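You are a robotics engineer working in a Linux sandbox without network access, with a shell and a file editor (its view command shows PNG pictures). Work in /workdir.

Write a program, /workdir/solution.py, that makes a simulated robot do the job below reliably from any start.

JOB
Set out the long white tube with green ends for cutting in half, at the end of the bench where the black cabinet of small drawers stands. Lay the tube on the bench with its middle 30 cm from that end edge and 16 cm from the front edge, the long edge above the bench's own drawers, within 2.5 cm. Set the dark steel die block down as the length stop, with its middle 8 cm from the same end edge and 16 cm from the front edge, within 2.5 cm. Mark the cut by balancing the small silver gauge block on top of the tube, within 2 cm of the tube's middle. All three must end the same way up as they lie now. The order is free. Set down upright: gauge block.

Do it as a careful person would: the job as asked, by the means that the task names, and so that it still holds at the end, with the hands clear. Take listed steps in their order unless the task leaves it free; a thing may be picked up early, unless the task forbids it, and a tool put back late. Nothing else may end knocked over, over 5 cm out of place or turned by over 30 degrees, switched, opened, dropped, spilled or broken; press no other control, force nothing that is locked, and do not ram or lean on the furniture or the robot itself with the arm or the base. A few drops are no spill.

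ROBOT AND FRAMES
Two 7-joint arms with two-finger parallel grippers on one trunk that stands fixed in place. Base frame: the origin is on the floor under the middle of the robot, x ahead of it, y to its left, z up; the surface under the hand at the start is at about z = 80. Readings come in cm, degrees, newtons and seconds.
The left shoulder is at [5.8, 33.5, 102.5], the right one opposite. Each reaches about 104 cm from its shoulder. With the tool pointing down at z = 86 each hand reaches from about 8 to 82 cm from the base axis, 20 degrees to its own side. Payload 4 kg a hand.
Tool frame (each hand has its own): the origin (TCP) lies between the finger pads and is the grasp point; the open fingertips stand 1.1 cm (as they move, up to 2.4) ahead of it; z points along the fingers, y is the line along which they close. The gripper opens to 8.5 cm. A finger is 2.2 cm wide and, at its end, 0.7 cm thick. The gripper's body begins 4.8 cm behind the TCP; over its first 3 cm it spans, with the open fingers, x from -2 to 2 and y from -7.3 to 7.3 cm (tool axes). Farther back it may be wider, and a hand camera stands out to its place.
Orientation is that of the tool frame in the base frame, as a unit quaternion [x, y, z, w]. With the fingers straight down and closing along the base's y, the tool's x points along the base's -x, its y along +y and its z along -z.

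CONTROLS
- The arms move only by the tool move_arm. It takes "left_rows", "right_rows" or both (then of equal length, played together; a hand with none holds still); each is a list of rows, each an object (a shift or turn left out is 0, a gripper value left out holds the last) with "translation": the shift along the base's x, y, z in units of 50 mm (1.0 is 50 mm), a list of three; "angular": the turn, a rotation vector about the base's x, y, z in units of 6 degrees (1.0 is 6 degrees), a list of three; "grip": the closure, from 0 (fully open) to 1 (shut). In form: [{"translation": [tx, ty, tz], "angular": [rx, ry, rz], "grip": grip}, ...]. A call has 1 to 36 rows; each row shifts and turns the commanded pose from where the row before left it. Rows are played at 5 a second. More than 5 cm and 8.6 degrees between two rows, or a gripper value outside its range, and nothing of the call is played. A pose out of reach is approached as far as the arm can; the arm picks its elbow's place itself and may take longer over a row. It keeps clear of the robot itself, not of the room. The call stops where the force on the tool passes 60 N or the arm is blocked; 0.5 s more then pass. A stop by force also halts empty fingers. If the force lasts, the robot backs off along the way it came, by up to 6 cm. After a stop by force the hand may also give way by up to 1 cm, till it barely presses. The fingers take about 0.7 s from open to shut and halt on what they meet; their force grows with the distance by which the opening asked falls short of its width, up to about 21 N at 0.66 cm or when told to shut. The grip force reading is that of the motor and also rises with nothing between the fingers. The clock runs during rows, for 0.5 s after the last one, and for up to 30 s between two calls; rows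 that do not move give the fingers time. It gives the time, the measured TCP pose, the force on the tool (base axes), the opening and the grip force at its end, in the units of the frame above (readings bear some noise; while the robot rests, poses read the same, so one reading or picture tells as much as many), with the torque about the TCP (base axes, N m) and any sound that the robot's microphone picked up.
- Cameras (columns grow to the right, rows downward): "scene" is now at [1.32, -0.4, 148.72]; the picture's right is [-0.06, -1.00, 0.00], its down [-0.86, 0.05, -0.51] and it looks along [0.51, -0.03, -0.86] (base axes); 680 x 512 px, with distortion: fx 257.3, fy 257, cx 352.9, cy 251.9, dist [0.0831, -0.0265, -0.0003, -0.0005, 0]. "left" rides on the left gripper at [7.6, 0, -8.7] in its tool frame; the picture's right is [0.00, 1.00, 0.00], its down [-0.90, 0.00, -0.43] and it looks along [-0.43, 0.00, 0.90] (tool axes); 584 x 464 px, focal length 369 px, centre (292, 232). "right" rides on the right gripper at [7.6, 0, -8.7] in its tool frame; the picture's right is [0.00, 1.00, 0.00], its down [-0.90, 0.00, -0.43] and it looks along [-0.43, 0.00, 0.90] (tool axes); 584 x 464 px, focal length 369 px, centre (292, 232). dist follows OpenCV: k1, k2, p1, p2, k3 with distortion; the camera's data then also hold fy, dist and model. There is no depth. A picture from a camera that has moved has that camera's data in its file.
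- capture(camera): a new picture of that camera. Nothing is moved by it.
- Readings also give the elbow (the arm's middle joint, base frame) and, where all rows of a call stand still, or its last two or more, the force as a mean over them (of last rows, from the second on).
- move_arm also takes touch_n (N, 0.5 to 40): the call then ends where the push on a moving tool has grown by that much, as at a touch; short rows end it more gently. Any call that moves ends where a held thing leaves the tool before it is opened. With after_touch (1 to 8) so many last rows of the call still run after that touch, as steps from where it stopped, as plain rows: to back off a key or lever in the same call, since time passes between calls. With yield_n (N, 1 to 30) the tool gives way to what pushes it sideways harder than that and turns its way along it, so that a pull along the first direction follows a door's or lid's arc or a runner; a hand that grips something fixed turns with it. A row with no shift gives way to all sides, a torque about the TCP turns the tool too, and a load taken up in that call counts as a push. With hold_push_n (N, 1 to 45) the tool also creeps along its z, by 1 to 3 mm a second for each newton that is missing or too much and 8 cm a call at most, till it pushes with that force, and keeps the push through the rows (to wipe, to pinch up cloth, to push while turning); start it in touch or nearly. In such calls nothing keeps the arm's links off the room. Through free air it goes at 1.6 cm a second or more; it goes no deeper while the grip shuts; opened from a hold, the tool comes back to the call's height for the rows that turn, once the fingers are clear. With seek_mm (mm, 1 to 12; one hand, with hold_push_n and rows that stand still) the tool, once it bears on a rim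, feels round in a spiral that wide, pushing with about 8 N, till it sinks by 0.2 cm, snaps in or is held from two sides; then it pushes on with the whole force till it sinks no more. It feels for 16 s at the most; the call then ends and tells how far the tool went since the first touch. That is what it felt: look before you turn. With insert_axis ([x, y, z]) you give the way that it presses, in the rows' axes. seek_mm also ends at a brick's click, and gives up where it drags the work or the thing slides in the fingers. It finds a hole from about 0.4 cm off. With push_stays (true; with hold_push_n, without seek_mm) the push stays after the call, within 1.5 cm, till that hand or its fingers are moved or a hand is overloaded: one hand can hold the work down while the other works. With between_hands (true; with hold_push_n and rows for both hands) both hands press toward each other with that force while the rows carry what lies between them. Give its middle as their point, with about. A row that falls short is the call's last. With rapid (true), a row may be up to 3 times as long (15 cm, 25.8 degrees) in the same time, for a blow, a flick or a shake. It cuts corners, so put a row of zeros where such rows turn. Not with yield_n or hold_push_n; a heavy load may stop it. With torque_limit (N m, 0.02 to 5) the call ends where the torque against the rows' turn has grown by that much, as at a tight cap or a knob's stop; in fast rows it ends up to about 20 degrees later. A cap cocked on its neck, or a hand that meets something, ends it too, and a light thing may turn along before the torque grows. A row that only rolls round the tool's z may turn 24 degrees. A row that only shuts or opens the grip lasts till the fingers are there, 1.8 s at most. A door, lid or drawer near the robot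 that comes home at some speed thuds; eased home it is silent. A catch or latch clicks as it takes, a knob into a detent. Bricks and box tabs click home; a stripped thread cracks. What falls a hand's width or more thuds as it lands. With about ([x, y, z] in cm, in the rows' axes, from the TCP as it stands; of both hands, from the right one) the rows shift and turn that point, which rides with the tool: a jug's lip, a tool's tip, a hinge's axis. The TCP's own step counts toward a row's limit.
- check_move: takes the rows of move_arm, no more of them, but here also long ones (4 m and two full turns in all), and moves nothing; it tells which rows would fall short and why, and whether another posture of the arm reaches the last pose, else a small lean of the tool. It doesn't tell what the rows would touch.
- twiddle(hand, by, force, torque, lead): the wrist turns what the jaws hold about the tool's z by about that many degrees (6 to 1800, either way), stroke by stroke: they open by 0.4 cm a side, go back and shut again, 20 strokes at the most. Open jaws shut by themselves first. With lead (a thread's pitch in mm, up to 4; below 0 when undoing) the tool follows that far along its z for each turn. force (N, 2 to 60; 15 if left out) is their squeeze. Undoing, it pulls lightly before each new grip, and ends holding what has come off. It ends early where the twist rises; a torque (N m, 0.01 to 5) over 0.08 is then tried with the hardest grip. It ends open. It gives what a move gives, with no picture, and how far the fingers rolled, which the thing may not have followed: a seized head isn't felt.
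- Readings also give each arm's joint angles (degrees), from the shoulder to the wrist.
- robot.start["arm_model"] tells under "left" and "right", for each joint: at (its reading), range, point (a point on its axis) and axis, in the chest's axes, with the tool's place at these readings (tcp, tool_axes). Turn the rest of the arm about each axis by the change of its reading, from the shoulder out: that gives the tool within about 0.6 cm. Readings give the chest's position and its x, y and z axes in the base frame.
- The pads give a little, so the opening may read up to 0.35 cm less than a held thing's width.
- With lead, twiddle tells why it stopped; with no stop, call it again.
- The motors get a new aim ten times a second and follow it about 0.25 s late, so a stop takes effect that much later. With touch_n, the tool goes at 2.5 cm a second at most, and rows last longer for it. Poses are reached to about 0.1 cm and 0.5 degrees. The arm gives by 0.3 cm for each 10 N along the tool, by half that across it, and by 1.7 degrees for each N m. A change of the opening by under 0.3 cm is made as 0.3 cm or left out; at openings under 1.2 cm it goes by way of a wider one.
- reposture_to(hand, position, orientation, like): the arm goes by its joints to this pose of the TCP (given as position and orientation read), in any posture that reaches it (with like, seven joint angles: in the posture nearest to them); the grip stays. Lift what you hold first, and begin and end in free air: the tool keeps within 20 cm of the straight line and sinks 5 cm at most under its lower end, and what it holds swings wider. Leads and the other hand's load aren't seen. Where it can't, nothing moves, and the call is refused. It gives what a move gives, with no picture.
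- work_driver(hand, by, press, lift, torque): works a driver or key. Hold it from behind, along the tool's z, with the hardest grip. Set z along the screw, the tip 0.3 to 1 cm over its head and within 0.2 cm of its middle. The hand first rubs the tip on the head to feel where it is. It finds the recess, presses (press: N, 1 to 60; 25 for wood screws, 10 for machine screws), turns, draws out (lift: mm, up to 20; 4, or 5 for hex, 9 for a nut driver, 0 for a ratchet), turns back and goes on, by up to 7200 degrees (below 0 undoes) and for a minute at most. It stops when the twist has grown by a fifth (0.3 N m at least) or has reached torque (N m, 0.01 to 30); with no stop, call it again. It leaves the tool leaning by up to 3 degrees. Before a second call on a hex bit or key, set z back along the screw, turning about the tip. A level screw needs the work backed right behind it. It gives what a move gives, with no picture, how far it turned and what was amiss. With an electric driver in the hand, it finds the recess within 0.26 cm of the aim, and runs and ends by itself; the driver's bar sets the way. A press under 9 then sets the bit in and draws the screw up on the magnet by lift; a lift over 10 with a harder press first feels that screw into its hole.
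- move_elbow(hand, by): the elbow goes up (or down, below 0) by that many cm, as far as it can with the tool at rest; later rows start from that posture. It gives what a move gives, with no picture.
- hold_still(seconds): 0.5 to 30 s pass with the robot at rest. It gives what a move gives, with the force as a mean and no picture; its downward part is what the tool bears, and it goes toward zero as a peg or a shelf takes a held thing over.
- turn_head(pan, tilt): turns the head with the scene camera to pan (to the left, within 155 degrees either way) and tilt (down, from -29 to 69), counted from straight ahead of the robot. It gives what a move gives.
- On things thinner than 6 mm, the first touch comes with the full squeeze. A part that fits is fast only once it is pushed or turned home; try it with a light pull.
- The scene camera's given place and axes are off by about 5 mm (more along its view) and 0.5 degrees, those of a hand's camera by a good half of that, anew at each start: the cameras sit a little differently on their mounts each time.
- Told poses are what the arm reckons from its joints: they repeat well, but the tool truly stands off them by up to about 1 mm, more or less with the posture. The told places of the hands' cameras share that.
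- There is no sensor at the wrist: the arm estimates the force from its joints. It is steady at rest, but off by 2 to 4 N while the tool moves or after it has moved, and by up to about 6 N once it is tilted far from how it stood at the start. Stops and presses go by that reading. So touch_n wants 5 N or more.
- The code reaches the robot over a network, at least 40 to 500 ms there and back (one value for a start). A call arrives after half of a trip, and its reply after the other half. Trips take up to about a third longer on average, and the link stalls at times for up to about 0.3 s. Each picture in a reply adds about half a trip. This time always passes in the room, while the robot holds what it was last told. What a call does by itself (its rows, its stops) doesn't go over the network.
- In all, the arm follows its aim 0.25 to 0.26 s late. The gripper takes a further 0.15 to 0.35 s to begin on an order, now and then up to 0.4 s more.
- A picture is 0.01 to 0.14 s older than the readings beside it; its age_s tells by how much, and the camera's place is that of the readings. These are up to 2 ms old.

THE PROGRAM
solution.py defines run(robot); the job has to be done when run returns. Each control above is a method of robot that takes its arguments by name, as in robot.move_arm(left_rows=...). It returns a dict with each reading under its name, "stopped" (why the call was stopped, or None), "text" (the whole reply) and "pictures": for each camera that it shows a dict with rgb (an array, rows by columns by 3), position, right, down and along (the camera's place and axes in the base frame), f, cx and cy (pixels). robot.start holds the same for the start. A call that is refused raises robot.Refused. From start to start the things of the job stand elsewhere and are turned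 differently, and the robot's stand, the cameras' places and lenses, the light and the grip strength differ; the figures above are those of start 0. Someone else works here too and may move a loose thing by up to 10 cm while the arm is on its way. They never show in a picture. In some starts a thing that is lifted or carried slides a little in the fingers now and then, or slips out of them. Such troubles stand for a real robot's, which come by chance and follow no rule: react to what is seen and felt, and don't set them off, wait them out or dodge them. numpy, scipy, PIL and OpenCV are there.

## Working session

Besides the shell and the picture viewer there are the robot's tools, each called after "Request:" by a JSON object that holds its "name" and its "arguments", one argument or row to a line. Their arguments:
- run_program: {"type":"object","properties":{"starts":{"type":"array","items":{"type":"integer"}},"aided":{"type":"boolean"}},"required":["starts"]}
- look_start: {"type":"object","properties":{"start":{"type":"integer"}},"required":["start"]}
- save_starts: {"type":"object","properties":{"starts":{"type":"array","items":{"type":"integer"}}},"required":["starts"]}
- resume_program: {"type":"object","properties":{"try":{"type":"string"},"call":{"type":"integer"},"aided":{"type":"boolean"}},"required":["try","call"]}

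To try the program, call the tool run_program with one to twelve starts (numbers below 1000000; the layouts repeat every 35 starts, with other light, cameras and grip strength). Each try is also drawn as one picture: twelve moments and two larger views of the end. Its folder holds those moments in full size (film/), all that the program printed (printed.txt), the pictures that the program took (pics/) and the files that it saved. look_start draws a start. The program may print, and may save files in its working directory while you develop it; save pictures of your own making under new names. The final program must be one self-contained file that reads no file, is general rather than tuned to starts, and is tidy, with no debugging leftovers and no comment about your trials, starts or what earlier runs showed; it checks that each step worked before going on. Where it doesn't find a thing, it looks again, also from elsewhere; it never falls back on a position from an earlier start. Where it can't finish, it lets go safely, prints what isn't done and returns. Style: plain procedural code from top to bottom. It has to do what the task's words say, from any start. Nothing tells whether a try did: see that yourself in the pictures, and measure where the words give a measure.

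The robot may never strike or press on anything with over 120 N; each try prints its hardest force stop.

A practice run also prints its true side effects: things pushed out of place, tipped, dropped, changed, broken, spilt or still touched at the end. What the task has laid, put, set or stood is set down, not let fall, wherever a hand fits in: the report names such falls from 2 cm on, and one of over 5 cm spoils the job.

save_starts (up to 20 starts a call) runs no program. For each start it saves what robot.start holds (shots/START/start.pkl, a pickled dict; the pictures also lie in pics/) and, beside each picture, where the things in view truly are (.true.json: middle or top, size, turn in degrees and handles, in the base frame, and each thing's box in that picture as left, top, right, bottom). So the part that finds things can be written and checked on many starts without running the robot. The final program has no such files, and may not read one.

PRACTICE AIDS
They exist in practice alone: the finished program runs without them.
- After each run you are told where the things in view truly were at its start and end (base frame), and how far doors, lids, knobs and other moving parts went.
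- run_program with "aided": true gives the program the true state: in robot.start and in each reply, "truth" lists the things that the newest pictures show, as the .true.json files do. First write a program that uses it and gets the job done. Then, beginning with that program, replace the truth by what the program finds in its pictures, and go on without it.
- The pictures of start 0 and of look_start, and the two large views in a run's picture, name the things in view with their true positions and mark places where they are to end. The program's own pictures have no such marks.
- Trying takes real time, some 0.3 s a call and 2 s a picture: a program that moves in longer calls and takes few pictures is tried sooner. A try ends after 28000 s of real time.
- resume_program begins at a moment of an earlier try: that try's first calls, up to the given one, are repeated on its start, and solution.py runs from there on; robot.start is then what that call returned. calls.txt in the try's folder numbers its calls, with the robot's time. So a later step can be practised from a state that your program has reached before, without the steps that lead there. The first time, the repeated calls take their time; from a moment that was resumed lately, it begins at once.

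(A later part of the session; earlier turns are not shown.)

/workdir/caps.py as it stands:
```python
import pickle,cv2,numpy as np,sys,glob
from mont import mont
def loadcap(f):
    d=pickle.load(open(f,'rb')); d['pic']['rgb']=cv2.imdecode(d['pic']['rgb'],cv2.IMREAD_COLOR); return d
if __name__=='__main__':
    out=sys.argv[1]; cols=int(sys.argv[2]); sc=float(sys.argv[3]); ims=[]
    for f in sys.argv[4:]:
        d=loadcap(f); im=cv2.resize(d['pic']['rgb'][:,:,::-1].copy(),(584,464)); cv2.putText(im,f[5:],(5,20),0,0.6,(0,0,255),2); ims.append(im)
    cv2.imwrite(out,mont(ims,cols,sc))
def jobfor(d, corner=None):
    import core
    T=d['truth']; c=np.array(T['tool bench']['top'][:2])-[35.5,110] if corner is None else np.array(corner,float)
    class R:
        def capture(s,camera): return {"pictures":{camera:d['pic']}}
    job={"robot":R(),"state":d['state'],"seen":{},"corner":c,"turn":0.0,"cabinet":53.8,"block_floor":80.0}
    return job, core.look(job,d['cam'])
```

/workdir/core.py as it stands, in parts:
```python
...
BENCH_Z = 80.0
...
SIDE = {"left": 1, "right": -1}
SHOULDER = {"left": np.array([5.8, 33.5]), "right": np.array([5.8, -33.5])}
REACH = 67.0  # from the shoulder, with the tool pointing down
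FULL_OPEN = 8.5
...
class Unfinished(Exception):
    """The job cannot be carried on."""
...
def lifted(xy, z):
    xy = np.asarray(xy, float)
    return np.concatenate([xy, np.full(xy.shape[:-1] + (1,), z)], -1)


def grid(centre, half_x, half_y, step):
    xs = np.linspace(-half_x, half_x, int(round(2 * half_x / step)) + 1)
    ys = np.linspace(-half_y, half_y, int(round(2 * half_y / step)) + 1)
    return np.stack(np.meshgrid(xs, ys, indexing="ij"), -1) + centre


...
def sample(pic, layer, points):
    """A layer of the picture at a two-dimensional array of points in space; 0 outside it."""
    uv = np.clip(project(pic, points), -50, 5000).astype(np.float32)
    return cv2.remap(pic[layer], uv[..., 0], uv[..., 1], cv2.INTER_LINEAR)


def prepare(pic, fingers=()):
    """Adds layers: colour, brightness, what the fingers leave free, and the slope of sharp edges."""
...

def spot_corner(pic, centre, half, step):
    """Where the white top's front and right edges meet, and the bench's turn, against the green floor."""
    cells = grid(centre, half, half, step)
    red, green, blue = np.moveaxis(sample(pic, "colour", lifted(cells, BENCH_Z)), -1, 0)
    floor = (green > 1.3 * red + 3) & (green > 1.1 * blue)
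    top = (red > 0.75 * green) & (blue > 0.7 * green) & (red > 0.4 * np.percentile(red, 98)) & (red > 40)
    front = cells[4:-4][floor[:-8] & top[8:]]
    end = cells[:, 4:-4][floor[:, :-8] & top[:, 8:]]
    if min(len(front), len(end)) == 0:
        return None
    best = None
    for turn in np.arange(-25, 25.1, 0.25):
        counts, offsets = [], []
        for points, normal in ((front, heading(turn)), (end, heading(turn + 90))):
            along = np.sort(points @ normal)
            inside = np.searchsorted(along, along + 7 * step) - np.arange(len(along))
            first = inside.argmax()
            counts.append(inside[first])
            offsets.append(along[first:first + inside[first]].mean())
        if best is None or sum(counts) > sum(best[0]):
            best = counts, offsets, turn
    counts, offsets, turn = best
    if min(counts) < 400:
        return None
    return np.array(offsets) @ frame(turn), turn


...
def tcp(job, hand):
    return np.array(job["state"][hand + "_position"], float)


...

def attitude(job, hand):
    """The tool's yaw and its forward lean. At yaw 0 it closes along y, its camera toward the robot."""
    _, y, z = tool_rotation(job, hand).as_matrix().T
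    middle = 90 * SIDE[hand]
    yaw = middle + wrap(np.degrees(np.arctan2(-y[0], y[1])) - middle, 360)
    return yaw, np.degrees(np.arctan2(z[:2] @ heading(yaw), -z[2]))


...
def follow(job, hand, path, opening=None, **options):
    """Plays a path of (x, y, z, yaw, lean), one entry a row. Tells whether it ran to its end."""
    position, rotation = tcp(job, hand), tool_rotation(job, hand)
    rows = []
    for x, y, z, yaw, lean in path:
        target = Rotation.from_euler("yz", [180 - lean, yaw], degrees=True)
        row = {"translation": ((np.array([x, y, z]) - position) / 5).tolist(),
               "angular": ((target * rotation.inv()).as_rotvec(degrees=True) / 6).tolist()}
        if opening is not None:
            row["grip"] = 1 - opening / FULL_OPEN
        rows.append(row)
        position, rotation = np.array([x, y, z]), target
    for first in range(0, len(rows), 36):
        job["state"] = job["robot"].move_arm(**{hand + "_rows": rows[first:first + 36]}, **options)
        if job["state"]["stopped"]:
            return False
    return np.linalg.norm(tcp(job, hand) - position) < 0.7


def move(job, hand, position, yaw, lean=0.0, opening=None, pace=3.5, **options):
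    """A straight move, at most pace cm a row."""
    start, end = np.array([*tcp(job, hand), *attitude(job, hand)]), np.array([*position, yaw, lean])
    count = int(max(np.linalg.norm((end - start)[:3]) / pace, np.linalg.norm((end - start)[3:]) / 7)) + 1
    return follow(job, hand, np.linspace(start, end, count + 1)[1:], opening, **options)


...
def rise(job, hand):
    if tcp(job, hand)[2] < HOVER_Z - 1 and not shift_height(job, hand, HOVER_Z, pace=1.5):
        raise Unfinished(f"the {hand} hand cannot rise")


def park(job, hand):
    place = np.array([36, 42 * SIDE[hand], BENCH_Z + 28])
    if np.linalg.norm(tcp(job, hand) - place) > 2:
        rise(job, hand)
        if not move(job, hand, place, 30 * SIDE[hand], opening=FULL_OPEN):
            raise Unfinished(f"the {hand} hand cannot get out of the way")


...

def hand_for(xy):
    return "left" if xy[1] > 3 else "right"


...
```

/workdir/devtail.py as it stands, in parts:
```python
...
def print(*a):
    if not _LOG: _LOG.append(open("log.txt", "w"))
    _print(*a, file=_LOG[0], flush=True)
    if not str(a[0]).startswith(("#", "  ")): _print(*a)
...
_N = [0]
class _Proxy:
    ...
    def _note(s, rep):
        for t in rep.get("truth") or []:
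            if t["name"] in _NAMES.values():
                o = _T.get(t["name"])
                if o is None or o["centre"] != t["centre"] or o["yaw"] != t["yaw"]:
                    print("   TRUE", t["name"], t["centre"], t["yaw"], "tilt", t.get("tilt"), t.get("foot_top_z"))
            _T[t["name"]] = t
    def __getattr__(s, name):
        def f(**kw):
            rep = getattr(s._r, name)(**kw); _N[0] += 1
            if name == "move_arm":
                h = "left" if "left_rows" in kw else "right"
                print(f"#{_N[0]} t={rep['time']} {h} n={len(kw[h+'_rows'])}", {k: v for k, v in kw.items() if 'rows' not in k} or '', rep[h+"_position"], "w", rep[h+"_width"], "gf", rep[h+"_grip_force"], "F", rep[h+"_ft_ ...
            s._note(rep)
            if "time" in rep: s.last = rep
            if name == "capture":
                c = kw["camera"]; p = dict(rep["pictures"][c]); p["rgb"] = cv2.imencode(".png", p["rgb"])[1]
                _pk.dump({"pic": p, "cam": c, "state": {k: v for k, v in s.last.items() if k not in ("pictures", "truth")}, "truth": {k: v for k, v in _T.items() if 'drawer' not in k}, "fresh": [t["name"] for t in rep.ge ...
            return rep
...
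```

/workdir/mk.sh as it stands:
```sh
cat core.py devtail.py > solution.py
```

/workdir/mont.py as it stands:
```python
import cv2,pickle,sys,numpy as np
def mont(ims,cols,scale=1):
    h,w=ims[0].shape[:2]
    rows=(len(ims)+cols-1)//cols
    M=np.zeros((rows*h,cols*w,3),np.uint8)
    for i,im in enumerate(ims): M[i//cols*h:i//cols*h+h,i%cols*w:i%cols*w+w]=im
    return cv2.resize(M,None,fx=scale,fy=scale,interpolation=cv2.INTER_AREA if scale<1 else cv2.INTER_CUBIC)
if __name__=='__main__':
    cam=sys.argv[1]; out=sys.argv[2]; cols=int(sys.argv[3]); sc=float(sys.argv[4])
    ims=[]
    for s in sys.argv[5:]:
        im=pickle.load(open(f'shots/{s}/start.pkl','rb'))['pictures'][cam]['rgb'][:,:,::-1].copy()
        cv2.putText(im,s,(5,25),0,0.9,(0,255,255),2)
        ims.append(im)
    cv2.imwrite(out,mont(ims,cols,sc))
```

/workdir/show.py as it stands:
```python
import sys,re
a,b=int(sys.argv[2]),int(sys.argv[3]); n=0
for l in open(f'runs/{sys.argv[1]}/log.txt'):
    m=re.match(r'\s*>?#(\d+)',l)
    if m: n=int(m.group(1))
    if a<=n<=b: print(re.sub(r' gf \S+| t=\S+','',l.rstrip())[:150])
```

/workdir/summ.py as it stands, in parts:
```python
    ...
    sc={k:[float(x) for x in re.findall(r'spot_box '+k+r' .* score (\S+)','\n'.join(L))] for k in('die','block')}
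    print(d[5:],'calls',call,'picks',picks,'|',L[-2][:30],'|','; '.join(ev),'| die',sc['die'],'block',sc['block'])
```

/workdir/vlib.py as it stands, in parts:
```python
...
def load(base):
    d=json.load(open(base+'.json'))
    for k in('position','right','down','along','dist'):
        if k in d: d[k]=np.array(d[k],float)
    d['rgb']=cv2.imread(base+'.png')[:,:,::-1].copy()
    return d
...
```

```bash
cd /workdir; python3 summ.py '010*'
```

```text
010_start1 calls 76 picks 3 | All three things are in place. |  | die [0.89, 0.88, 0.9, 0.88, 0.87] block [0.8, 0.45, 0.57, 0.8, 0.78, 0.7, 0.83, 0.68, 0.83]
010_start11 calls 273 picks 0 | Not seen in place: tube, die,  | #19 pick False; #22 pick False; #25 pick False; #28 pick False; #31 pick False; #34 pick False; #37 pick False; #40 pick False; #45 pick False; #50 pick False; #55 pick False; #60 pick False; #65 pick False; #70 pick False; #75 pick False; #80 pick False; #83 pick False; #86 pick False; #89 pick False; #92 pick False; #95 pick False; #98 pick False; #101 pick False; #104 pick False; #109 pick False; #114 pick False; #119 pick False; #124 pick False; #129 pick False; #134 pick False; #139 pick False; #144 pick False; #147 pick False; #150 pick False; #153 pick False; #156 pick False; #159 pick False; #162 pick False; #165 pick False; #168 pick False; #173 pick False; #178 pick False; #183 pick False; #188 pick False; #193 pick False; #198 pick False; #203 pick False; #208 pick False; #211 pick False; #214 pick False; #217 pick False; #220 pick False; #223 pick False; #226 pick False; #229 pick False; #232 pick False; #237 pick False; #242 pick False; #247 pick False; #252 pick False; #257 pick False; #262 pick False; #267 pick False; #272 pick False | die [0.93, 0.91, 0.91, 0.91, 0.91, 0.91, 0.91, 0.91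, 0.91, 0.91, 0.91, 0.91, 0.92, 0.91, 0.91, 0.91, 0.91, 0.92, 0.91, 0.91, 0.92, 0.92, 0.91, 0.92, 0.91, 0.91, 0.91, 0.91, 0.91, 0.91, 0.91, 0.91, 0.91] block [0.79]
010_start13 calls 74 picks 3 | All three things are in place. |  | die [0.92, 0.89, 0.91, 0.9, 0.9] block [0.78, 0.29, 0.49, 0.8, 0.82, 0.8, 0.83, 0.77, 0.81]
010_start14 calls 90 picks 3 | All three things are in place. |  | die [0.92, 0.93, 0.94, 0.91, 0.92] block [0.69, 0.58, 0.59, 0.57, 0.45, 0.77, 0.28, 0.43, 0.79, 0.67, 0.68, 0.77, 0.63, 0.78]
010_start15 calls 273 picks 0 | Not seen in place: tube, die,  | #19 pick False; #22 pick False; #25 pick False; #28 pick False; #31 pick False; #34 pick False; #37 pick False; #40 pick False; #45 pick False; #50 pick False; #55 pick False; #60 pick False; #65 pick False; #70 pick False; #75 pick False; #80 pick False; #83 pick False; #86 pick False; #89 pick False; #92 pick False; #95 pick False; #98 pick False; #101 pick False; #104 pick False; #109 pick False; #114 pick False; #119 pick False; #124 pick False; #129 pick False; #134 pick False; #139 pick False; #144 pick False; #147 pick False; #150 pick False; #153 pick False; #156 pick False; #159 pick False; #162 pick False; #165 pick False; #168 pick False; #173 pick False; #178 pick False; #183 pick False; #188 pick False; #193 pick False; #198 pick False; #203 pick False; #208 pick False; #211 pick False; #214 pick False; #217 pick False; #220 pick False; #223 pick False; #226 pick False; #229 pick False; #232 pick False; #237 pick False; #242 pick False; #247 pick False; #252 pick False; #257 pick False; #262 pick False; #267 pick False; #272 pick False | die [0.89, 0.89, 0.89, 0.89, 0.89, 0.89, 0.89, 0.89, 0.89, 0.89, 0.89, 0.89, 0.89, 0.89, 0.89, 0.89, 0.89, 0.88, 0.89, 0.89, 0.89, 0.9, 0.89, 0.89, 0.89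, 0.89, 0.89, 0.89, 0.89, 0.89, 0.89, 0.89, 0.89] block [0.83]
010_start16 calls 78 picks 3 | All three things are in place. | #19 die moved [-6.8  1.3  0. ] | die [0.93, 0.92, 0.9, 0.92, 0.92, 0.92] block [0.76, 0.33, 0.28, 0.72, 0.74, 0.67, 0.71, 0.66, 0.68]
010_start2 calls 83 picks 3 | All three things are in place. |  | die [0.87, 0.88, 0.88, 0.89, 0.9] block [0.83, 0.4, 0.45, 0.76, 0.76, 0.73, 0.74, 0.73, 0.78]
010_start5 calls 101 picks 5 | All three things are in place. | #21 SLIP; #24 carry False; #60 block moved [3.2 2.5 0. ]; #68 SLIP; #69 carry False | die [0.91, 0.93, 0.91, 0.93, 0.89, 0.92, 0.92] block [0.84, 0.33, 0.37, 0.82, 0.91, 0.89, 0.86, 0.24, 0.52, 0.75, 0.83, 0.76, 0.84, 0.78, 0.8]
010_start7 calls 80 picks 3 | All three things are in place. |  | die [0.84, 0.85, 0.67, 0.87, 0.87, 0.88, 0.88] block [0.81, 0.46, 0.51, 0.79, 0.83, 0.79, 0.76, 0.79, 0.77]
010_start9 calls 74 picks 3 | All three things are in place. |  | die [0.95, 0.93, 0.92, 0.94, 0.94] block [0.74, 0.41, 0.51, 0.85, 0.9, 0.78, 0.78, 0.75, 0.82]
```

```bash
cd /workdir && sed -i "s/'; '.join(ev)/'; '.join(ev[:10])/; s/sc\['die'\],'block',sc\['block'\]/sc['die'][:9],'block',sc['block'][:16]/" summ.py; python3 show.py 010_start11 1 22; python3 show.py 010_start11 41 46;  python3 show.py 010_start15 3 7; python3 show.py 010_start15 17 20; sed -n 19p runs/010_start11/calls.txt | cut -c1-300
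```

```text
#1 left n=12  [35.97, 41.93, 108.0] w 8.53 F [-1.1, -0.4, 0.1]
#2 right n=5  [36.01, -42.04, 107.96] w 8.53 F [0.3, 0.5, -0.9]
  >#4 spot_corner (array([ 19.91839536, -33.99258475]), np.float64(0.0))
  >#4 spot_cabinet 54.6
#5 right n=6  [32.93, -22.01, 102.99] w 8.53 F [0.0, 0.2, -0.1]
  >#6 spot_corner None
#7 right n=3  [30.94, -15.94, 109.08] w 8.53 F [-0.4, 2.6, 0.1]
  >#8 spot_corner (array([ 19.97323871, -34.79153498]), np.float64(-0.25))
#9 right n=5  [44.98, -20.89, 102.91] w 8.53 F [-0.9, 1.8, 0.0]
  >#10 spot_box die [ 49.75 -24.95] 106.0 err [0.15 0.15] 0.0 score 0.93
#11 right n=5  [50.0, -7.65, 103.05] w 8.53 F [-0.7, -0.4, -0.6]
  >#12 spot_tube [57.11 -8.12] -89.9 err [0.11 0.18] 0.1
#13 right n=11  [35.97, -42.01, 108.01] w 8.53 F [0.8, -0.2, -1.0]
#14 left n=9  [45.01, 15.17, 102.91] w 8.53 F [-1.6, -0.2, 3.1]
  >#15 spot_box block [48.   23.31] 122.0 err [-0.2  -0.19] -3.0 score 0.79
#16 left n=9  [35.97, 42.07, 108.02] w 8.53 F [1.4, -3.1, 1.2]
#17 right n=7  [47.83, -24.99, 103.01] w 8.53 F [-0.8, 1.6, 0.7]
  >#18 spot_box die [ 49.7  -24.97] 106.0 err [0.1  0.13] 0.0 score 0.91
#19 right n=11  [49.03, -25.08, 92.75] w 8.53 F [-1.3, 2.9, -0.3]
  >#19 pick False
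#20 right n=8  [47.71, -24.99, 102.99] w 8.53 F [0.1, 1.0, 0.6]
  >#21 spot_box die [ 49.76 -24.98] 103.0 err [0.16 0.12] -3.0 score 0.91
#22 right n=12  [48.98, -25.16, 93.23] w 8.53 F [-0.7, -0.1, -0.8]
  >#22 pick False
#41 right n=8  [55.24, -8.19, 103.0] w 8.53 F [-1.4, -0.6, 0.4]
  >#42 spot_tube [57.12 -8.11] -90.0 err [0.12 0.19] 0.0
#43 right n=4  [57.08, -8.09, 92.56] w 8.53 F [-1.4, -0.9, 0.0]
  >#44 spot_tube [57.14 -8.08] -89.9 err [0.14 0.22] 0.1
#45 right n=13  [56.94, -8.17, 91.84] w 8.53 F [-1.5, -0.9, -1.4]
  >#45 pick False
#46 right n=4  [55.17, -8.03, 103.06] w 8.53 F [-1.1, 0.9, -2.1]
  >#4 spot_corner (array([ 20.1307015, -35.748964 ]), np.float64(-0.25))
  >#4 spot_cabinet 55.5
#5 right n=6  [33.12, -23.75, 102.93] w 8.53 F [0.5, 0.3, 0.6]
  >#6 spot_corner None
#7 right n=3  [31.29, -17.93, 109.13] w 8.53 F [0.5, 0.0, -2.0]
#17 right n=5  [44.46, -29.44, 103.09] w 8.53 F [-0.9, -2.2, -0.2]
  >#18 spot_box die [ 46.45 -29.31] 50.0 err [-0.05 -0.01] -1.0 score 0.89
#19 right n=19  [45.27, -29.39, 95.94] w 8.53 F [0.0, 1.0, 0.2]
  >#19 pick False
#20 right n=9  [44.54, -29.34, 102.98] w 8.53 F [-0.4, -1.1, -1.4]
19 31.7 s move_arm
```

```bash
cd /workdir && python3 - <<'EOF'
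from caps import *
st=pickle.load(open('shots/11/start.pkl','rb'))
print([ (j['at'],j['range']) for j in st['arm_model']['right']['joints']] if 'joints' in st['arm_model']['right'] else st['arm_model']['right'])
print([ (j['at'],j['range']) for j in st['arm_model']['left']['joints']] if 'joints' in st['arm_model']['left'] else '')
for r,cs in (('010_start11',('004','006','008','010','012','018','021','024','042','044','047')),('010_start15',('004','006','008','010','018','021')),('010_start13',('004','006','008','016','018')),('009_start33',('004','006','008','018','020'))):
    for c in cs:
        try: d=loadcap(f'runs/{r}/cap_{c}.pkl')
        except Exception: continue
        s=d['state']; print(r,c,s['right_position'],s['right_joint angles'],s['right_elbow'])
EOF
python3 caps.py view/a.png 3 0.7 runs/010_start11/cap_006.pkl runs/010_start11/cap_008.pkl runs/010_start15/cap_006.pkl
```

```text
{'at': [30.15, 24.64, 56.01, 87.72, -20.65, 78.57, -152.46], 'range': [[-175.0, 175.0], [-126.0, 126.0], [-175.0, 175.0], [2.0, 145.0], [-175.0, 175.0], [-117.0, 117.0], [-175.0, 175.0]], 'point': [[6.0, -33.0, -12.84], [6.27, -33.46, 0.0], [14.17, -29.61, 19.12], [21.99, -24.66, 38.02], [40.35, -33.55, 33.7], [49.57, -38.33, 31.62], [49.6, -38.32, 14.87]], 'axis': [[0.0, 0.0, 1.0], [-0.5023, 0.8647, 0.0], [-0.3605, -0.2094, -0.909], [0.3708, 0.862, -0.3456], [-0.8695, 0.453, 0.1968], [0.462, 0.8869, 0.0], [-0.0012, 0.0006, 1.0]], 'slides': [False, False, False, False, False, False, False], 'tcp': [49.62, -38.33, 0.67], 'tool_axes': [[-1.0, -0.0004, -0.0012], [-0.0004, 1.0, -0.0006], [0.0012, -0.0006, -1.0]]}

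010_start11 004 [36.0, -42.02, 107.97] [70.7, 12.2, 104.2, 101.3, -11.9, 82.1, -174.5] [10.39, -24.5, 143.49]
010_start11 006 [32.93, -22.01, 102.99] [74.2, 33.0, 90.6, 100.6, -26.5, 98.2, -157.4] [13.5, -10.8, 137.4]
010_start11 008 [30.94, -15.94, 109.08] [84.5, 32.0, 96.0, 91.4, -28.3, 109.3, -168.2] [9.4, -10.41, 137.8]
010_start11 010 [44.98, -20.89, 102.91] [69.3, 36.7, 89.7, 93.4, -36.6, 87.8, -157.4] [16.21, -9.4, 135.8]
010_start11 012 [50.0, -7.65, 103.05] [83.1, 44.4, 92.6, 89.3, -46.3, 77.5, -171.9] [10.8, -3.49, 132.09]
010_start11 018 [47.83, -24.99, 103.01] [60.7, 37.7, 87.6, 90.6, -37.3, 88.0, -152.8] [19.79, -10.7, 135.39]
010_start11 021 [47.71, -24.99, 102.99] [59.3, 51.1, 104.7, 90.6, -49.9, 101.2, -139.4] [24.11, -5.22, 128.41]
010_start11 024 [47.82, -24.97, 102.98] [59.5, 50.6, 104.3, 90.9, -49.8, 100.5, -139.6] [23.89, -5.29, 128.7]
010_start11 042 [55.24, -8.19, 103.0] [58.7, 57.1, 94.8, 63.1, -61.7, 107.9, -169.6] [25.61, -3.21, 124.81]
010_start11 044 [57.08, -8.09, 92.56] [58.9, 65.2, 90.6, 71.4, -66.5, 98.4, -165.6] [26.91, -0.7, 119.6]
010_start11 047 [55.17, -8.03, 103.06] [58.7, 58.6, 97.8, 62.9, -64.2, 110.0, -169.1] [25.91, -2.7, 123.8]
010_start15 004 [35.99, -41.96, 108.05] [60.5, 25.6, 110.4, 101.3, -23.9, 88.3, -157.4] [16.4, -17.41, 140.2]
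010_start15 006 [33.12, -23.75, 102.93] [71.7, 34.4, 92.6, 101.0, -26.6, 98.8, -153.2] [14.78, -10.31, 136.8]
010_start15 008 [31.29, -17.93, 109.13] [82.8, 33.3, 99.1, 92.3, -27.6, 109.7, -163.2] [10.19, -9.71, 137.29]
010_start15 010 [44.85, -20.79, 102.87] [69.8, 38.5, 92.6, 93.9, -38.6, 89.2, -155.5] [16.4, -8.3, 134.99]
010_start15 018 [44.46, -29.44, 103.09] [61.8, 32.9, 90.8, 97.2, -32.7, 84.6, -148.0] [18.1, -12.92, 137.52]
010_start15 021 [44.54, -29.34, 102.98] [58.1, 50.3, 109.5, 97.3, -47.3, 100.4, -129.9] [24.52, -5.9, 128.91]
010_start13 004 [35.98, -41.99, 108.03] [-48.1, 1.5, -32.0, 99.0, 1.0, 79.6, 166.0] [5.98, -33.99, 144.59]
010_start13 006 [31.93, -18.56, 102.92] [-16.4, 19.0, -51.0, 97.5, 4.5, 85.4, 144.4] [18.51, -37.5, 142.41]
010_start13 008 [44.74, -15.97, 102.99] [-9.1, 23.6, -47.5, 88.0, 17.2, 76.5, 140.0] [22.09, -36.3, 141.22]
010_start13 016 [43.52, -21.27, 102.94] [-14.2, 17.3, -41.7, 93.9, 12.2, 73.3, 150.4] [17.59, -36.6, 142.79]
010_start13 018 [45.54, -21.4, 88.48] [-4.2, 28.4, -28.4, 106.3, 17.0, 49.5, 111.5] [25.61, -35.1, 139.6]
009_start33 004 [35.94, -41.98, 107.97] [-88.8, 18.5, -92.2, 98.2, 18.7, 83.2, 144.2] [5.12, -45.68, 142.59]
009_start33 006 [32.42, -23.73, 102.97] [-37.8, 29.3, -78.1, 98.9, 16.8, 89.3, 135.2] [21.2, -46.1, 139.49]
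009_start33 008 [30.52, -17.77, 109.09] [-30.2, 25.2, -79.5, 90.2, 10.7, 96.2, 129.2] [20.4, -42.6, 140.8]
009_start33 018 [46.15, -24.78, 102.89] [-33.2, 30.4, -70.6, 90.6, 29.1, 79.9, 139.6] [22.8, -45.2, 139.1]
009_start33 020 [48.17, -24.79, 88.61] [-6.4, 29.8, -25.2, 102.6, 16.0, 51.5, 15.8] [26.49, -35.9, 139.11]
```

View /workdir/view/a.png

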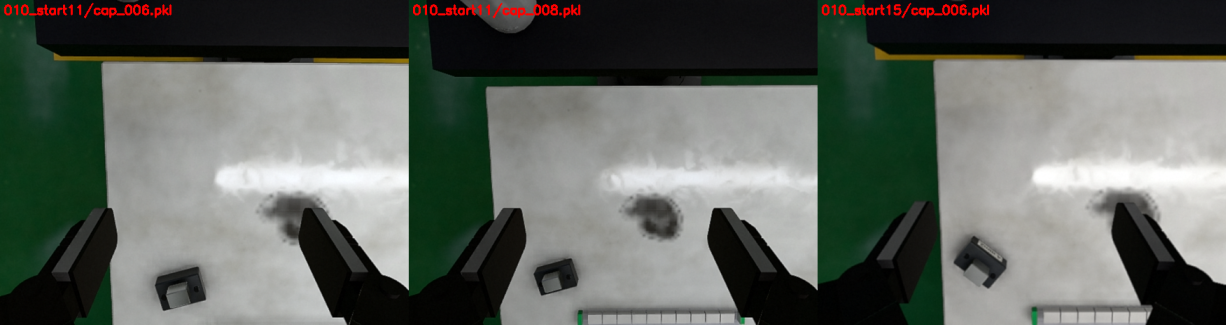

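```bash
cd /workdir && python3 - <<'EOF'
import pickle,numpy as np
for s in range(35):
    st=pickle.load(open(f'shots/{s}/start.pkl','rb'))
    l,r=np.round(st['left_joint angles']).astype(int),np.round(st['right_joint angles']).astype(int)
    if l[6]<0 or r[6]<0 or s<2: print(s,'L',np.round(st['left_position']),l,'R',np.round(st['right_position']),r)
from caps import *
for r in ('010_start13','010_start1','009_start33','010_start5'):
    for f in sorted(glob.glob(f'runs/{r}/cap_*.pkl'))[::4]:
        d=loadcap(f); s=d['state']
        print(f[5:],*[(h[0],np.round(s[h+'_position']).astype(int).tolist(),np.round(s[h+'_joint angles']).astype(int).tolist()) for h in ('left','right')])
EOF
```

```text
0 L [ 48.  25. 107.] [-21  23 -48  81  17  84 154] R [ 50. -21. 102.] [-14  29 -47  83  21  77 146]
1 L [ 51.  18. 104.] [ -5  28 -38  77  17  80 147] R [ 47. -27. 107.] [-38  34 -79  84  33  89 140]
11 L [ 54.   8. 107.] [ 16  35 -26  57  14  91 143] R [ 50. -38. 103.] [  30   25   56   88  -21   79 -152]
15 L [ 45.   8. 112.] [ 22  22 -16  66   6  92 143] R [ 49. -35. 105.] [  42   29   72   87  -27   84 -150]
010_start13/cap_004.pkl ('l', [36, 42, 108], [-44, 2, -28, 99, 1, 80, 166]) ('r', [36, -42, 108], [-48, 2, -32, 99, 1, 80, 166])
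010_start13/cap_013.pkl ('l', [45, 20, 103], [-13, 19, -43, 91, 14, 74, 148]) ('r', [36, -42, 108], [-41, 1, -24, 99, 0, 80, 167])
010_start13/cap_028.pkl ('l', [36, 42, 108], [-43, 2, -27, 99, 0, 80, 167]) ('r', [49, -4, 103], [11, 28, -46, 84, 34, 69, 118])
010_start13/cap_044.pkl ('l', [35, 0, 92], [33, 27, -22, 98, 11, 58, -58]) ('r', [36, -42, 108], [-47, 2, -30, 99, 1, 80, 166])
010_start13/cap_051.pkl ('l', [49, 18, 88], [-16, 46, -62, 97, 44, 65, 88]) ('r', [36, -42, 108], [-47, 2, -30, 99, 1, 80, 166])
010_start13/cap_066.pkl ('l', [36, 42, 108], [-80, 37, -108, 98, 35, 94, 121]) ('r', [34, -22, 103], [-26, 2, -48, 109, 1, 70, 158])
010_start1/cap_004.pkl ('l', [36, 42, 108], [-41, 1, -25, 99, 1, 80, 166]) ('r', [36, -42, 108], [-88, 23, -96, 98, 23, 85, 138])
010_start1/cap_012.pkl ('l', [36, 42, 108], [-41, 1, -25, 99, 1, 80, 166]) ('r', [55, -3, 103], [6, 41, -61, 72, 49, 80, 115])
010_start1/cap_028.pkl ('l', [36, 42, 108], [-41, 2, -25, 99, 1, 80, 166]) ('r', [39, -22, 103], [-39, 26, -82, 100, 26, 77, 131])
010_start1/cap_043.pkl ('l', [36, 42, 108], [-41, 2, -25, 99, 1, 80, 166]) ('r', [39, 0, 103], [8, 40, -71, 79, 37, 87, 104])
010_start1/cap_051.pkl ('l', [52, 20, 103], [-21, 41, -73, 78, 39, 88, 132]) ('r', [36, -42, 108], [-82, 34, -106, 98, 32, 92, 125])
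010_start1/cap_065.pkl ('l', [41, 0, 93], [8, 46, -66, 89, 43, 73, 100]) ('r', [36, -42, 108], [-82, 34, -106, 98, 32, 92, 125])
010_start1/cap_075.pkl ('l', [41, 0, 92], [5, 53, -76, 89, 52, 80, 94]) ('r', [36, -42, 108], [-83, 34, -106, 98, 32, 91, 125])
009_start33/cap_004.pkl ('l', [36, 42, 108], [-15, 0, 2, 100, 0, 80, 167]) ('r', [36, -42, 108], [-89, 18, -92, 98, 19, 83, 144])
009_start33/cap_012.pkl ('l', [36, 42, 108], [-15, 0, 2, 100, 0, 80, 167]) ('r', [50, -8, 103], [-4, 31, -63, 87, 42, 72, 115])
009_start33/cap_028.pkl ('l', [36, 42, 108], [-16, 0, 1, 100, 0, 79, 167]) ('r', [44, -25, 103], [-37, 27, -71, 94, 26, 78, 142])
009_start33/cap_042.pkl ('l', [36, 42, 108], [-16, 0, 1, 100, 0, 79, 167]) ('r', [62, -10, 91], [12, 36, -24, 93, 44, 39, 119])
009_start33/cap_063.pkl ('l', [36, 42, 108], [-16, 0, 1, 100, 0, 79, 167]) ('r', [34, -5, 103], [17, 17, -37, 94, 11, 73, 124])
009_start33/cap_072.pkl ('l', [45, 15, 103], [-15, 30, -64, 87, 28, 80, 129]) ('r', [36, -42, 108], [-24, 1, -7, 99, 0, 80, 167])
009_start33/cap_083.pkl ('l', [36, -5, 93], [20, 42, -55, 88, 36, 69, 99]) ('r', [36, -42, 108], [-24, 1, -7, 99, 0, 80, 167])
009_start33/cap_092.pkl ('l', [41, -5, 84], [32, 43, -27, 88, 22, 55, 25]) ('r', [36, -42, 108], [-24, 1, -7, 99, 0, 80, 167])
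009_start33/cap_105.pkl ('l', [36, 42, 108], [-64, 2, -49, 99, 2, 80, 165]) ('r', [34, -5, 103], [18, 16, -35, 94, 10, 73, 125])
010_start5/cap_004.pkl ('l', [36, 42, 108], [-12, 0, 5, 100, 0, 80, 167]) ('r', [36, -42, 108], [-90, 18, -92, 98, 18, 83, 145])
010_start5/cap_013.pkl ('l', [50, 15, 103], [15, 24, -10, 79, 4, 77, 154]) ('r', [36, -42, 108], [-90, 17, -91, 98, 17, 82, 147])
010_start5/cap_028.pkl ('l', [36, 42, 108], [-12, 0, 5, 100, 0, 80, 167]) ('r', [52, -27, 88], [-17, 37, -39, 96, 26, 57, 59])
010_start5/cap_042.pkl ('l', [36, 42, 108], [-12, 0, 5, 100, 0, 80, 167]) ('r', [60, -8, 88], [8, 51, -36, 66, 29, 72, 46])
010_start5/cap_058.pkl ('l', [54, 20, 103], [-13, 34, -50, 74, 26, 83, 144]) ('r', [36, -42, 108], [-86, 27, -100, 98, 27, 88, 133])
010_start5/cap_065.pkl ('l', [60, 24, 89], [-10, 46, -37, 77, 28, 66, 121]) ('r', [36, -42, 108], [-86, 27, -100, 98, 27, 88, 133])
010_start5/cap_076.pkl ('l', [56, 19, 103], [-9, 37, -49, 68, 27, 85, 144]) ('r', [36, -42, 108], [-86, 27, -100, 98, 27, 88, 133])
010_start5/cap_090.pkl ('l', [41, -5, 93], [22, 41, -44, 82, 29, 68, 110]) ('r', [36, -42, 108], [-86, 27, -100, 98, 27, 88, 133])
010_start5/cap_100.pkl ('l', [41, -4, 93], [17, 46, -56, 81, 38, 73, 103]) ('r', [36, -42, 108], [-87, 27, -100, 98, 26, 87, 134])
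```

```bash
cd /workdir && python3 - <<'EOF'
s=open('core.py').read()
def rep(a,b):
    global s
    assert s.count(a)==1,(s.count(a),a)
    s=s.replace(a,b)
def between(a,b,new):
    global s
    i=s.index(a); j=s.index(b,i)
    s=s[:i]+new+s[j:]
between('def spot_corner(','    front = cells','''def spot_corner(pic, centre, half, step):
    """Where the white top's front and right edges meet, and the bench's turn."""
    cells = grid(centre, half, half, step)
    points = lifted(cells, BENCH_Z)
    colour, free = sample(pic, "colour", points), sample(pic, "free", points) > 0.99
    darkest, brightest = colour.min(-1), colour.max(-1)
    white = np.percentile(darkest, 95)
    top = free & (darkest > 0.7 * brightest) & (darkest > 0.4 * white)
    floor = free & ((darkest < 0.6 * brightest - 3) | (brightest < 0.25 * white))
''')
open('core_new.py','w').write(s)
EOF
cat > ev_corner.py <<'EOF'
from caps import *
import core,core_new,json
for f in sorted(glob.glob('runs/00[789]*/cap_00[46].pkl')+glob.glob('runs/01*/cap_00[46].pkl')):
    d=loadcap(f)
    if 'tool bench' not in d['truth']: continue
    job,pic=jobfor(d); out=[]
    for m in (core,core_new):
        r=m.spot_corner(pic,(60,0),55,0.25) if d['cam']=='scene' else m.spot_corner(pic,job['corner']+12,22,0.1)
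        out.append('None' if r is None else '%s %.2f'%((r[0]-job['corner']).round(2),r[1]))
    print(f[5:],d['cam'],' | '.join(out))
EOF
python3 ev_corner.py | sort -k2,2 -s | cut -c1-90
```

```text
007_start22/cap_006.pkl right [0.06 0.08] 0.50 | [-0.03  0.07] 0.50
007_start3/cap_006.pkl right [0.12 0.4 ] 0.25 | [0.05 0.42] 0.00
007_start8/cap_006.pkl right [0.17 0.26] 0.25 | [0.04 0.31] 0.00
008_start10/cap_006.pkl right [0.44 0.15] 0.50 | [0.37 0.11] 0.50
008_start23/cap_006.pkl right [ 0.14 -0.77] -0.25 | [-0.02 -0.87] 0.00
008_start3/cap_006.pkl right [0.11 0.37] 0.25 | [0.04 0.41] 0.00
008_start4/cap_006.pkl right [0.4  0.19] 0.00 | [0.33 0.07] 0.25
009_start12/cap_006.pkl right [0.6  0.01] 0.00 | [0.6 0. ] 0.00
009_start18/cap_006.pkl right None | [-0.4  -0.49] 0.00
009_start24/cap_006.pkl right [0.18 0.24] -0.25 | [0.15 0.21] -0.25
009_start27/cap_006.pkl right None | [-0.21 -0.12] -0.25
009_start30/cap_006.pkl right None | [0.04 0.4 ] 0.00
009_start33/cap_006.pkl right None | [-0.46  0.22] -0.25
009_start34/cap_006.pkl right [0.26 0.33] -0.25 | [0.2  0.22] 0.00
009_start6/cap_006.pkl right None | [ 0.4  -0.32] 0.25
010_start14/cap_006.pkl right None | [-0.06 -0.56] -0.25
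010_start15/cap_006.pkl right None | [0.03 0.08] 0.00
010_start16/cap_006.pkl right None | [-0.33  0.05] -0.25
010_start2/cap_006.pkl right [0.11 0.13] -0.50 | [0.05 0.04] -0.25
010_start5/cap_006.pkl right [0.24 0.07] 0.00 | [0.03 0.1 ] -0.25
010_start7/cap_006.pkl right None | [0.29 0.61] 0.00
010_start9/cap_006.pkl right [ 0.23 -0.2 ] -0.25 | [ 0.2 -0.3] 0.00
007_start22/cap_004.pkl scene [-1.02  1.  ] 0.00 | [-1.15  1.  ] 0.00
007_start3/cap_004.pkl scene [-1.65  0.17] 0.25 | [-1.64  0.13] 0.25
007_start8/cap_004.pkl scene [-0.82 -1.03] 0.25 | [-0.87 -1.1 ] 0.25
008_start10/cap_004.pkl scene [-0.76  0.99] 0.50 | [-0.81  0.9 ] 0.50
008_start23/cap_004.pkl scene [-0.7  -1.38] 0.25 | [-0.74 -1.43] 0.25
008_start3/cap_004.pkl scene [-1.66  0.16] 0.25 | [-1.66  0.12] 0.25
008_start4/cap_004.pkl scene [-0.6   0.27] 0.00 | [-0.67  0.21] 0.00
009_start12/cap_004.pkl scene [-0.43  0.1 ] 0.50 | [-0.76  0.17] 0.25
009_start18/cap_004.pkl scene [-0.51 -1.41] 0.00 | [-0.79 -1.43] -0.25
009_start24/cap_004.pkl scene [-1.11  0.17] -0.25 | [-1.14  0.03] -0.25
009_start27/cap_004.pkl scene [-0.51  0.31] 0.75 | [-0.53  0.24] 0.75
009_start30/cap_004.pkl scene [0.27 0.14] 0.25 | [0.03 0.26] 0.00
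009_start33/cap_004.pkl scene [-0.6  -0.67] -0.25 | [-0.64 -0.71] -0.25
009_start34/cap_004.pkl scene [-0.65  0.34] -0.25 | [-0.65  0.3 ] -0.25
009_start6/cap_004.pkl scene [0.56 0.83] -0.25 | [0.51 0.75] -0.25
010_start14/cap_004.pkl scene [-0.2  -0.75] 0.00 | [ 0.03 -1.1 ] 0.25
010_start15/cap_004.pkl scene [ 0.13 -0.75] -0.25 | [-0.15 -0.71] -0.50
010_start16/cap_004.pkl scene [-0.74 -1.18] -0.25 | [-0.82 -1.21] -0.25
010_start2/cap_004.pkl scene [-0.85  0.  ] 0.00 | [-0.95 -0.23] 0.00
010_start5/cap_004.pkl scene [-0.63 -0.61] 0.25 | [-0.61 -0.69] 0.25
010_start7/cap_004.pkl scene [ 0.2  -0.67] 0.25 | [ 0.18 -0.81] 0.25
010_start9/cap_004.pkl scene [-0.83 -0.08] 0.25 | [-0.63 -0.34] 0.50
```

```bash
cd /workdir && mv core_new.py core.py && python3 - <<'EOF'
s=open('core.py').read()
def rep(a,b):
    global s
    assert s.count(a)==1,(s.count(a),a)
    s=s.replace(a,b)
def between(a,b,new):
    global s
    i=s.index(a); j=s.index(b,i)
    s=s[:i]+new+s[j:]
rep('''REACH = 67.0''','''POSTURE = [-45, 10, -45, 99, 8, 80, 155]  # joints of a parked arm: elbow out, the wrist free to turn inward
REACH = 67.0''')
between('def park(','def hand_for','''def park(job, hand, reposture=False):
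    """Takes a hand out of the way, and its arm into the usual posture if it is in another."""
    place, yaw = np.array([36, 42 * SIDE[hand], BENCH_Z + 28]), 30 * SIDE[hand]
    if np.linalg.norm(tcp(job, hand) - place) > 2:
        rise(job, hand)
        reposture |= not move(job, hand, place, yaw, opening=FULL_OPEN)
        if job["state"]["stopped"]:
            raise Unfinished(f"the {hand} hand cannot get out of the way")
    if reposture or job["state"][hand + "_joint angles"][6] < 0:
        job["state"] = job["robot"].reposture_to(
            hand=hand, position=place.tolist(), orientation=pointing(yaw, 0).as_quat().tolist(), like=POSTURE)


def travel(job, hand, position, yaw, lean=0.0):
    """Takes an empty hand somewhere above the things, with the other hand out of its way."""
    park(job, "left" if hand == "right" else "right")
    rise(job, hand)
    arrived = move(job, hand, position, yaw, lean, FULL_OPEN)
    if arrived or job["state"]["stopped"]:
        return arrived
    park(job, hand, reposture=True)
    return move(job, hand, position, yaw, lean, FULL_OPEN)


''')
rep('''        target = Rotation.from_euler("yz", [180 - lean, yaw], degrees=True)
''','''        target = pointing(yaw, lean)
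''')
rep('''def attitude(job, hand):
    """The tool's yaw and its forward lean. At yaw 0 it closes along y, its camera toward the robot."""
''','''def pointing(yaw, lean):
    """The tool pointing down and leaning forward. At yaw 0 it closes along y, its camera toward the robot."""
    return Rotation.from_euler("yz", [180 - lean, yaw], degrees=True)


def attitude(job, hand):
    """The tool's yaw and lean."""
''')
open('core.py','w').write(s)
s=open('devtail.py').read()
s=s.replace('''            s._note(rep)
            if "time"''','''            if name == "reposture_to": print(f"#{_N[0]} t={rep['time']} reposture", kw["hand"], rep[kw["hand"]+"_position"], "w", rep[kw["hand"]+"_width"], rep[kw["hand"]+"_joint angles"], rep["stopped"])
            s._note(rep)
            if "time"''')
open('devtail.py','w').write(s)
EOF
sh mk.sh; python3 - <<'EOF'
from caps import *
import core,json
errs=[]
for s in range(35):
    st=pickle.load(open(f'shots/{s}/start.pkl','rb')); pic=core.prepare(st['pictures']['scene'])
    r=core.spot_corner(pic,(60,0),55,0.25)
    errs.append(None if r is None else (*((r[0]+2.5)%5-2.5).round(1),r[1]))
print(np.abs(np.array([e for e in errs if e])).max(0), sum(e is None for e in errs))
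EOF
python3 show.py 010_start14 13 26;  python3 show.py 010_start7 17 23
```

```text
[1.7  1.5  1.75] 0
#13 right n=13  [35.91, -42.04, 108.12] w 8.53 F [1.1, 0.8, -0.6]
#14 left n=8  [49.94, 19.53, 102.98] w 8.53 F [-0.7, 0.1, -1.5]
  >#15 spot_box block [55.31 20.48] 23.0 err [ 0.31 -0.12] 0.0 score 0.69
#16 left n=8  [36.02, 41.94, 108.03] w 8.53 F [0.5, 0.7, -0.3]
#17 right n=14  [50.01, 1.43, 103.1] w 8.53 F [-0.6, -0.1, -1.7]
  >#18 spot_box block [44.81 -1.97] 164.0 err [-10.19 -22.57] -39.0 score 0.58
#19 right n=7  [36.87, -16.52, 103.0] w 8.53 F [0.8, 0.8, -1.1]
  >#20 spot_box block [45.26 -5.37] 88.0 err [ -9.74 -25.97] 65.0 score 0.59
#21 right n=8  [36.08, -41.94, 107.91] w 8.53 F [0.0, -0.1, -1.8]
#22 left n=11  [36.88, 5.54, 102.99] w 8.53 F [-0.4, 0.7, -1.0]
  >#23 spot_box block [46.68 -1.82] 121.0 err [ -8.32 -22.42] -82.0 score 0.57
#24 left n=11  [36.03, 41.81, 108.02] w 8.53 F [0.6, 1.3, -1.0]
#25 right n=9  [54.88, -20.63, 103.05] w 8.53 F [1.1, 0.7, -1.8]
  >#26 spot_box block [77.84 -9.42] 133.0 err [ 22.84 -30.02] -70.0 score 0.45
  >#17 spot_box block [50.74 16.84] 140.0 err [0.14 0.14] 1.0 score 0.81
#18 left n=7  [36.09, 41.92, 108.01] w 8.51 F [-0.6, -0.2, -0.3]
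#19 right n=12  [63.49, -13.14, 103.1] w 8.51 F [-0.4, -0.1, -0.1]
  >#20 spot_box die [74.77 -3.82] 90.0 err [27.77 19.98] -10.0 score 0.67
#21 right n=5  [50.06, -18.97, 102.94] w 8.51 F [0.8, -1.1, -0.3]
  >#22 spot_box die [ 47.34 -23.37] 97.0 err [0.34 0.43] -3.0 score 0.87
#23 right n=13  [47.33, -23.43, 88.47] w 8.51 F [-0.3, 0.7, 1.0]
```

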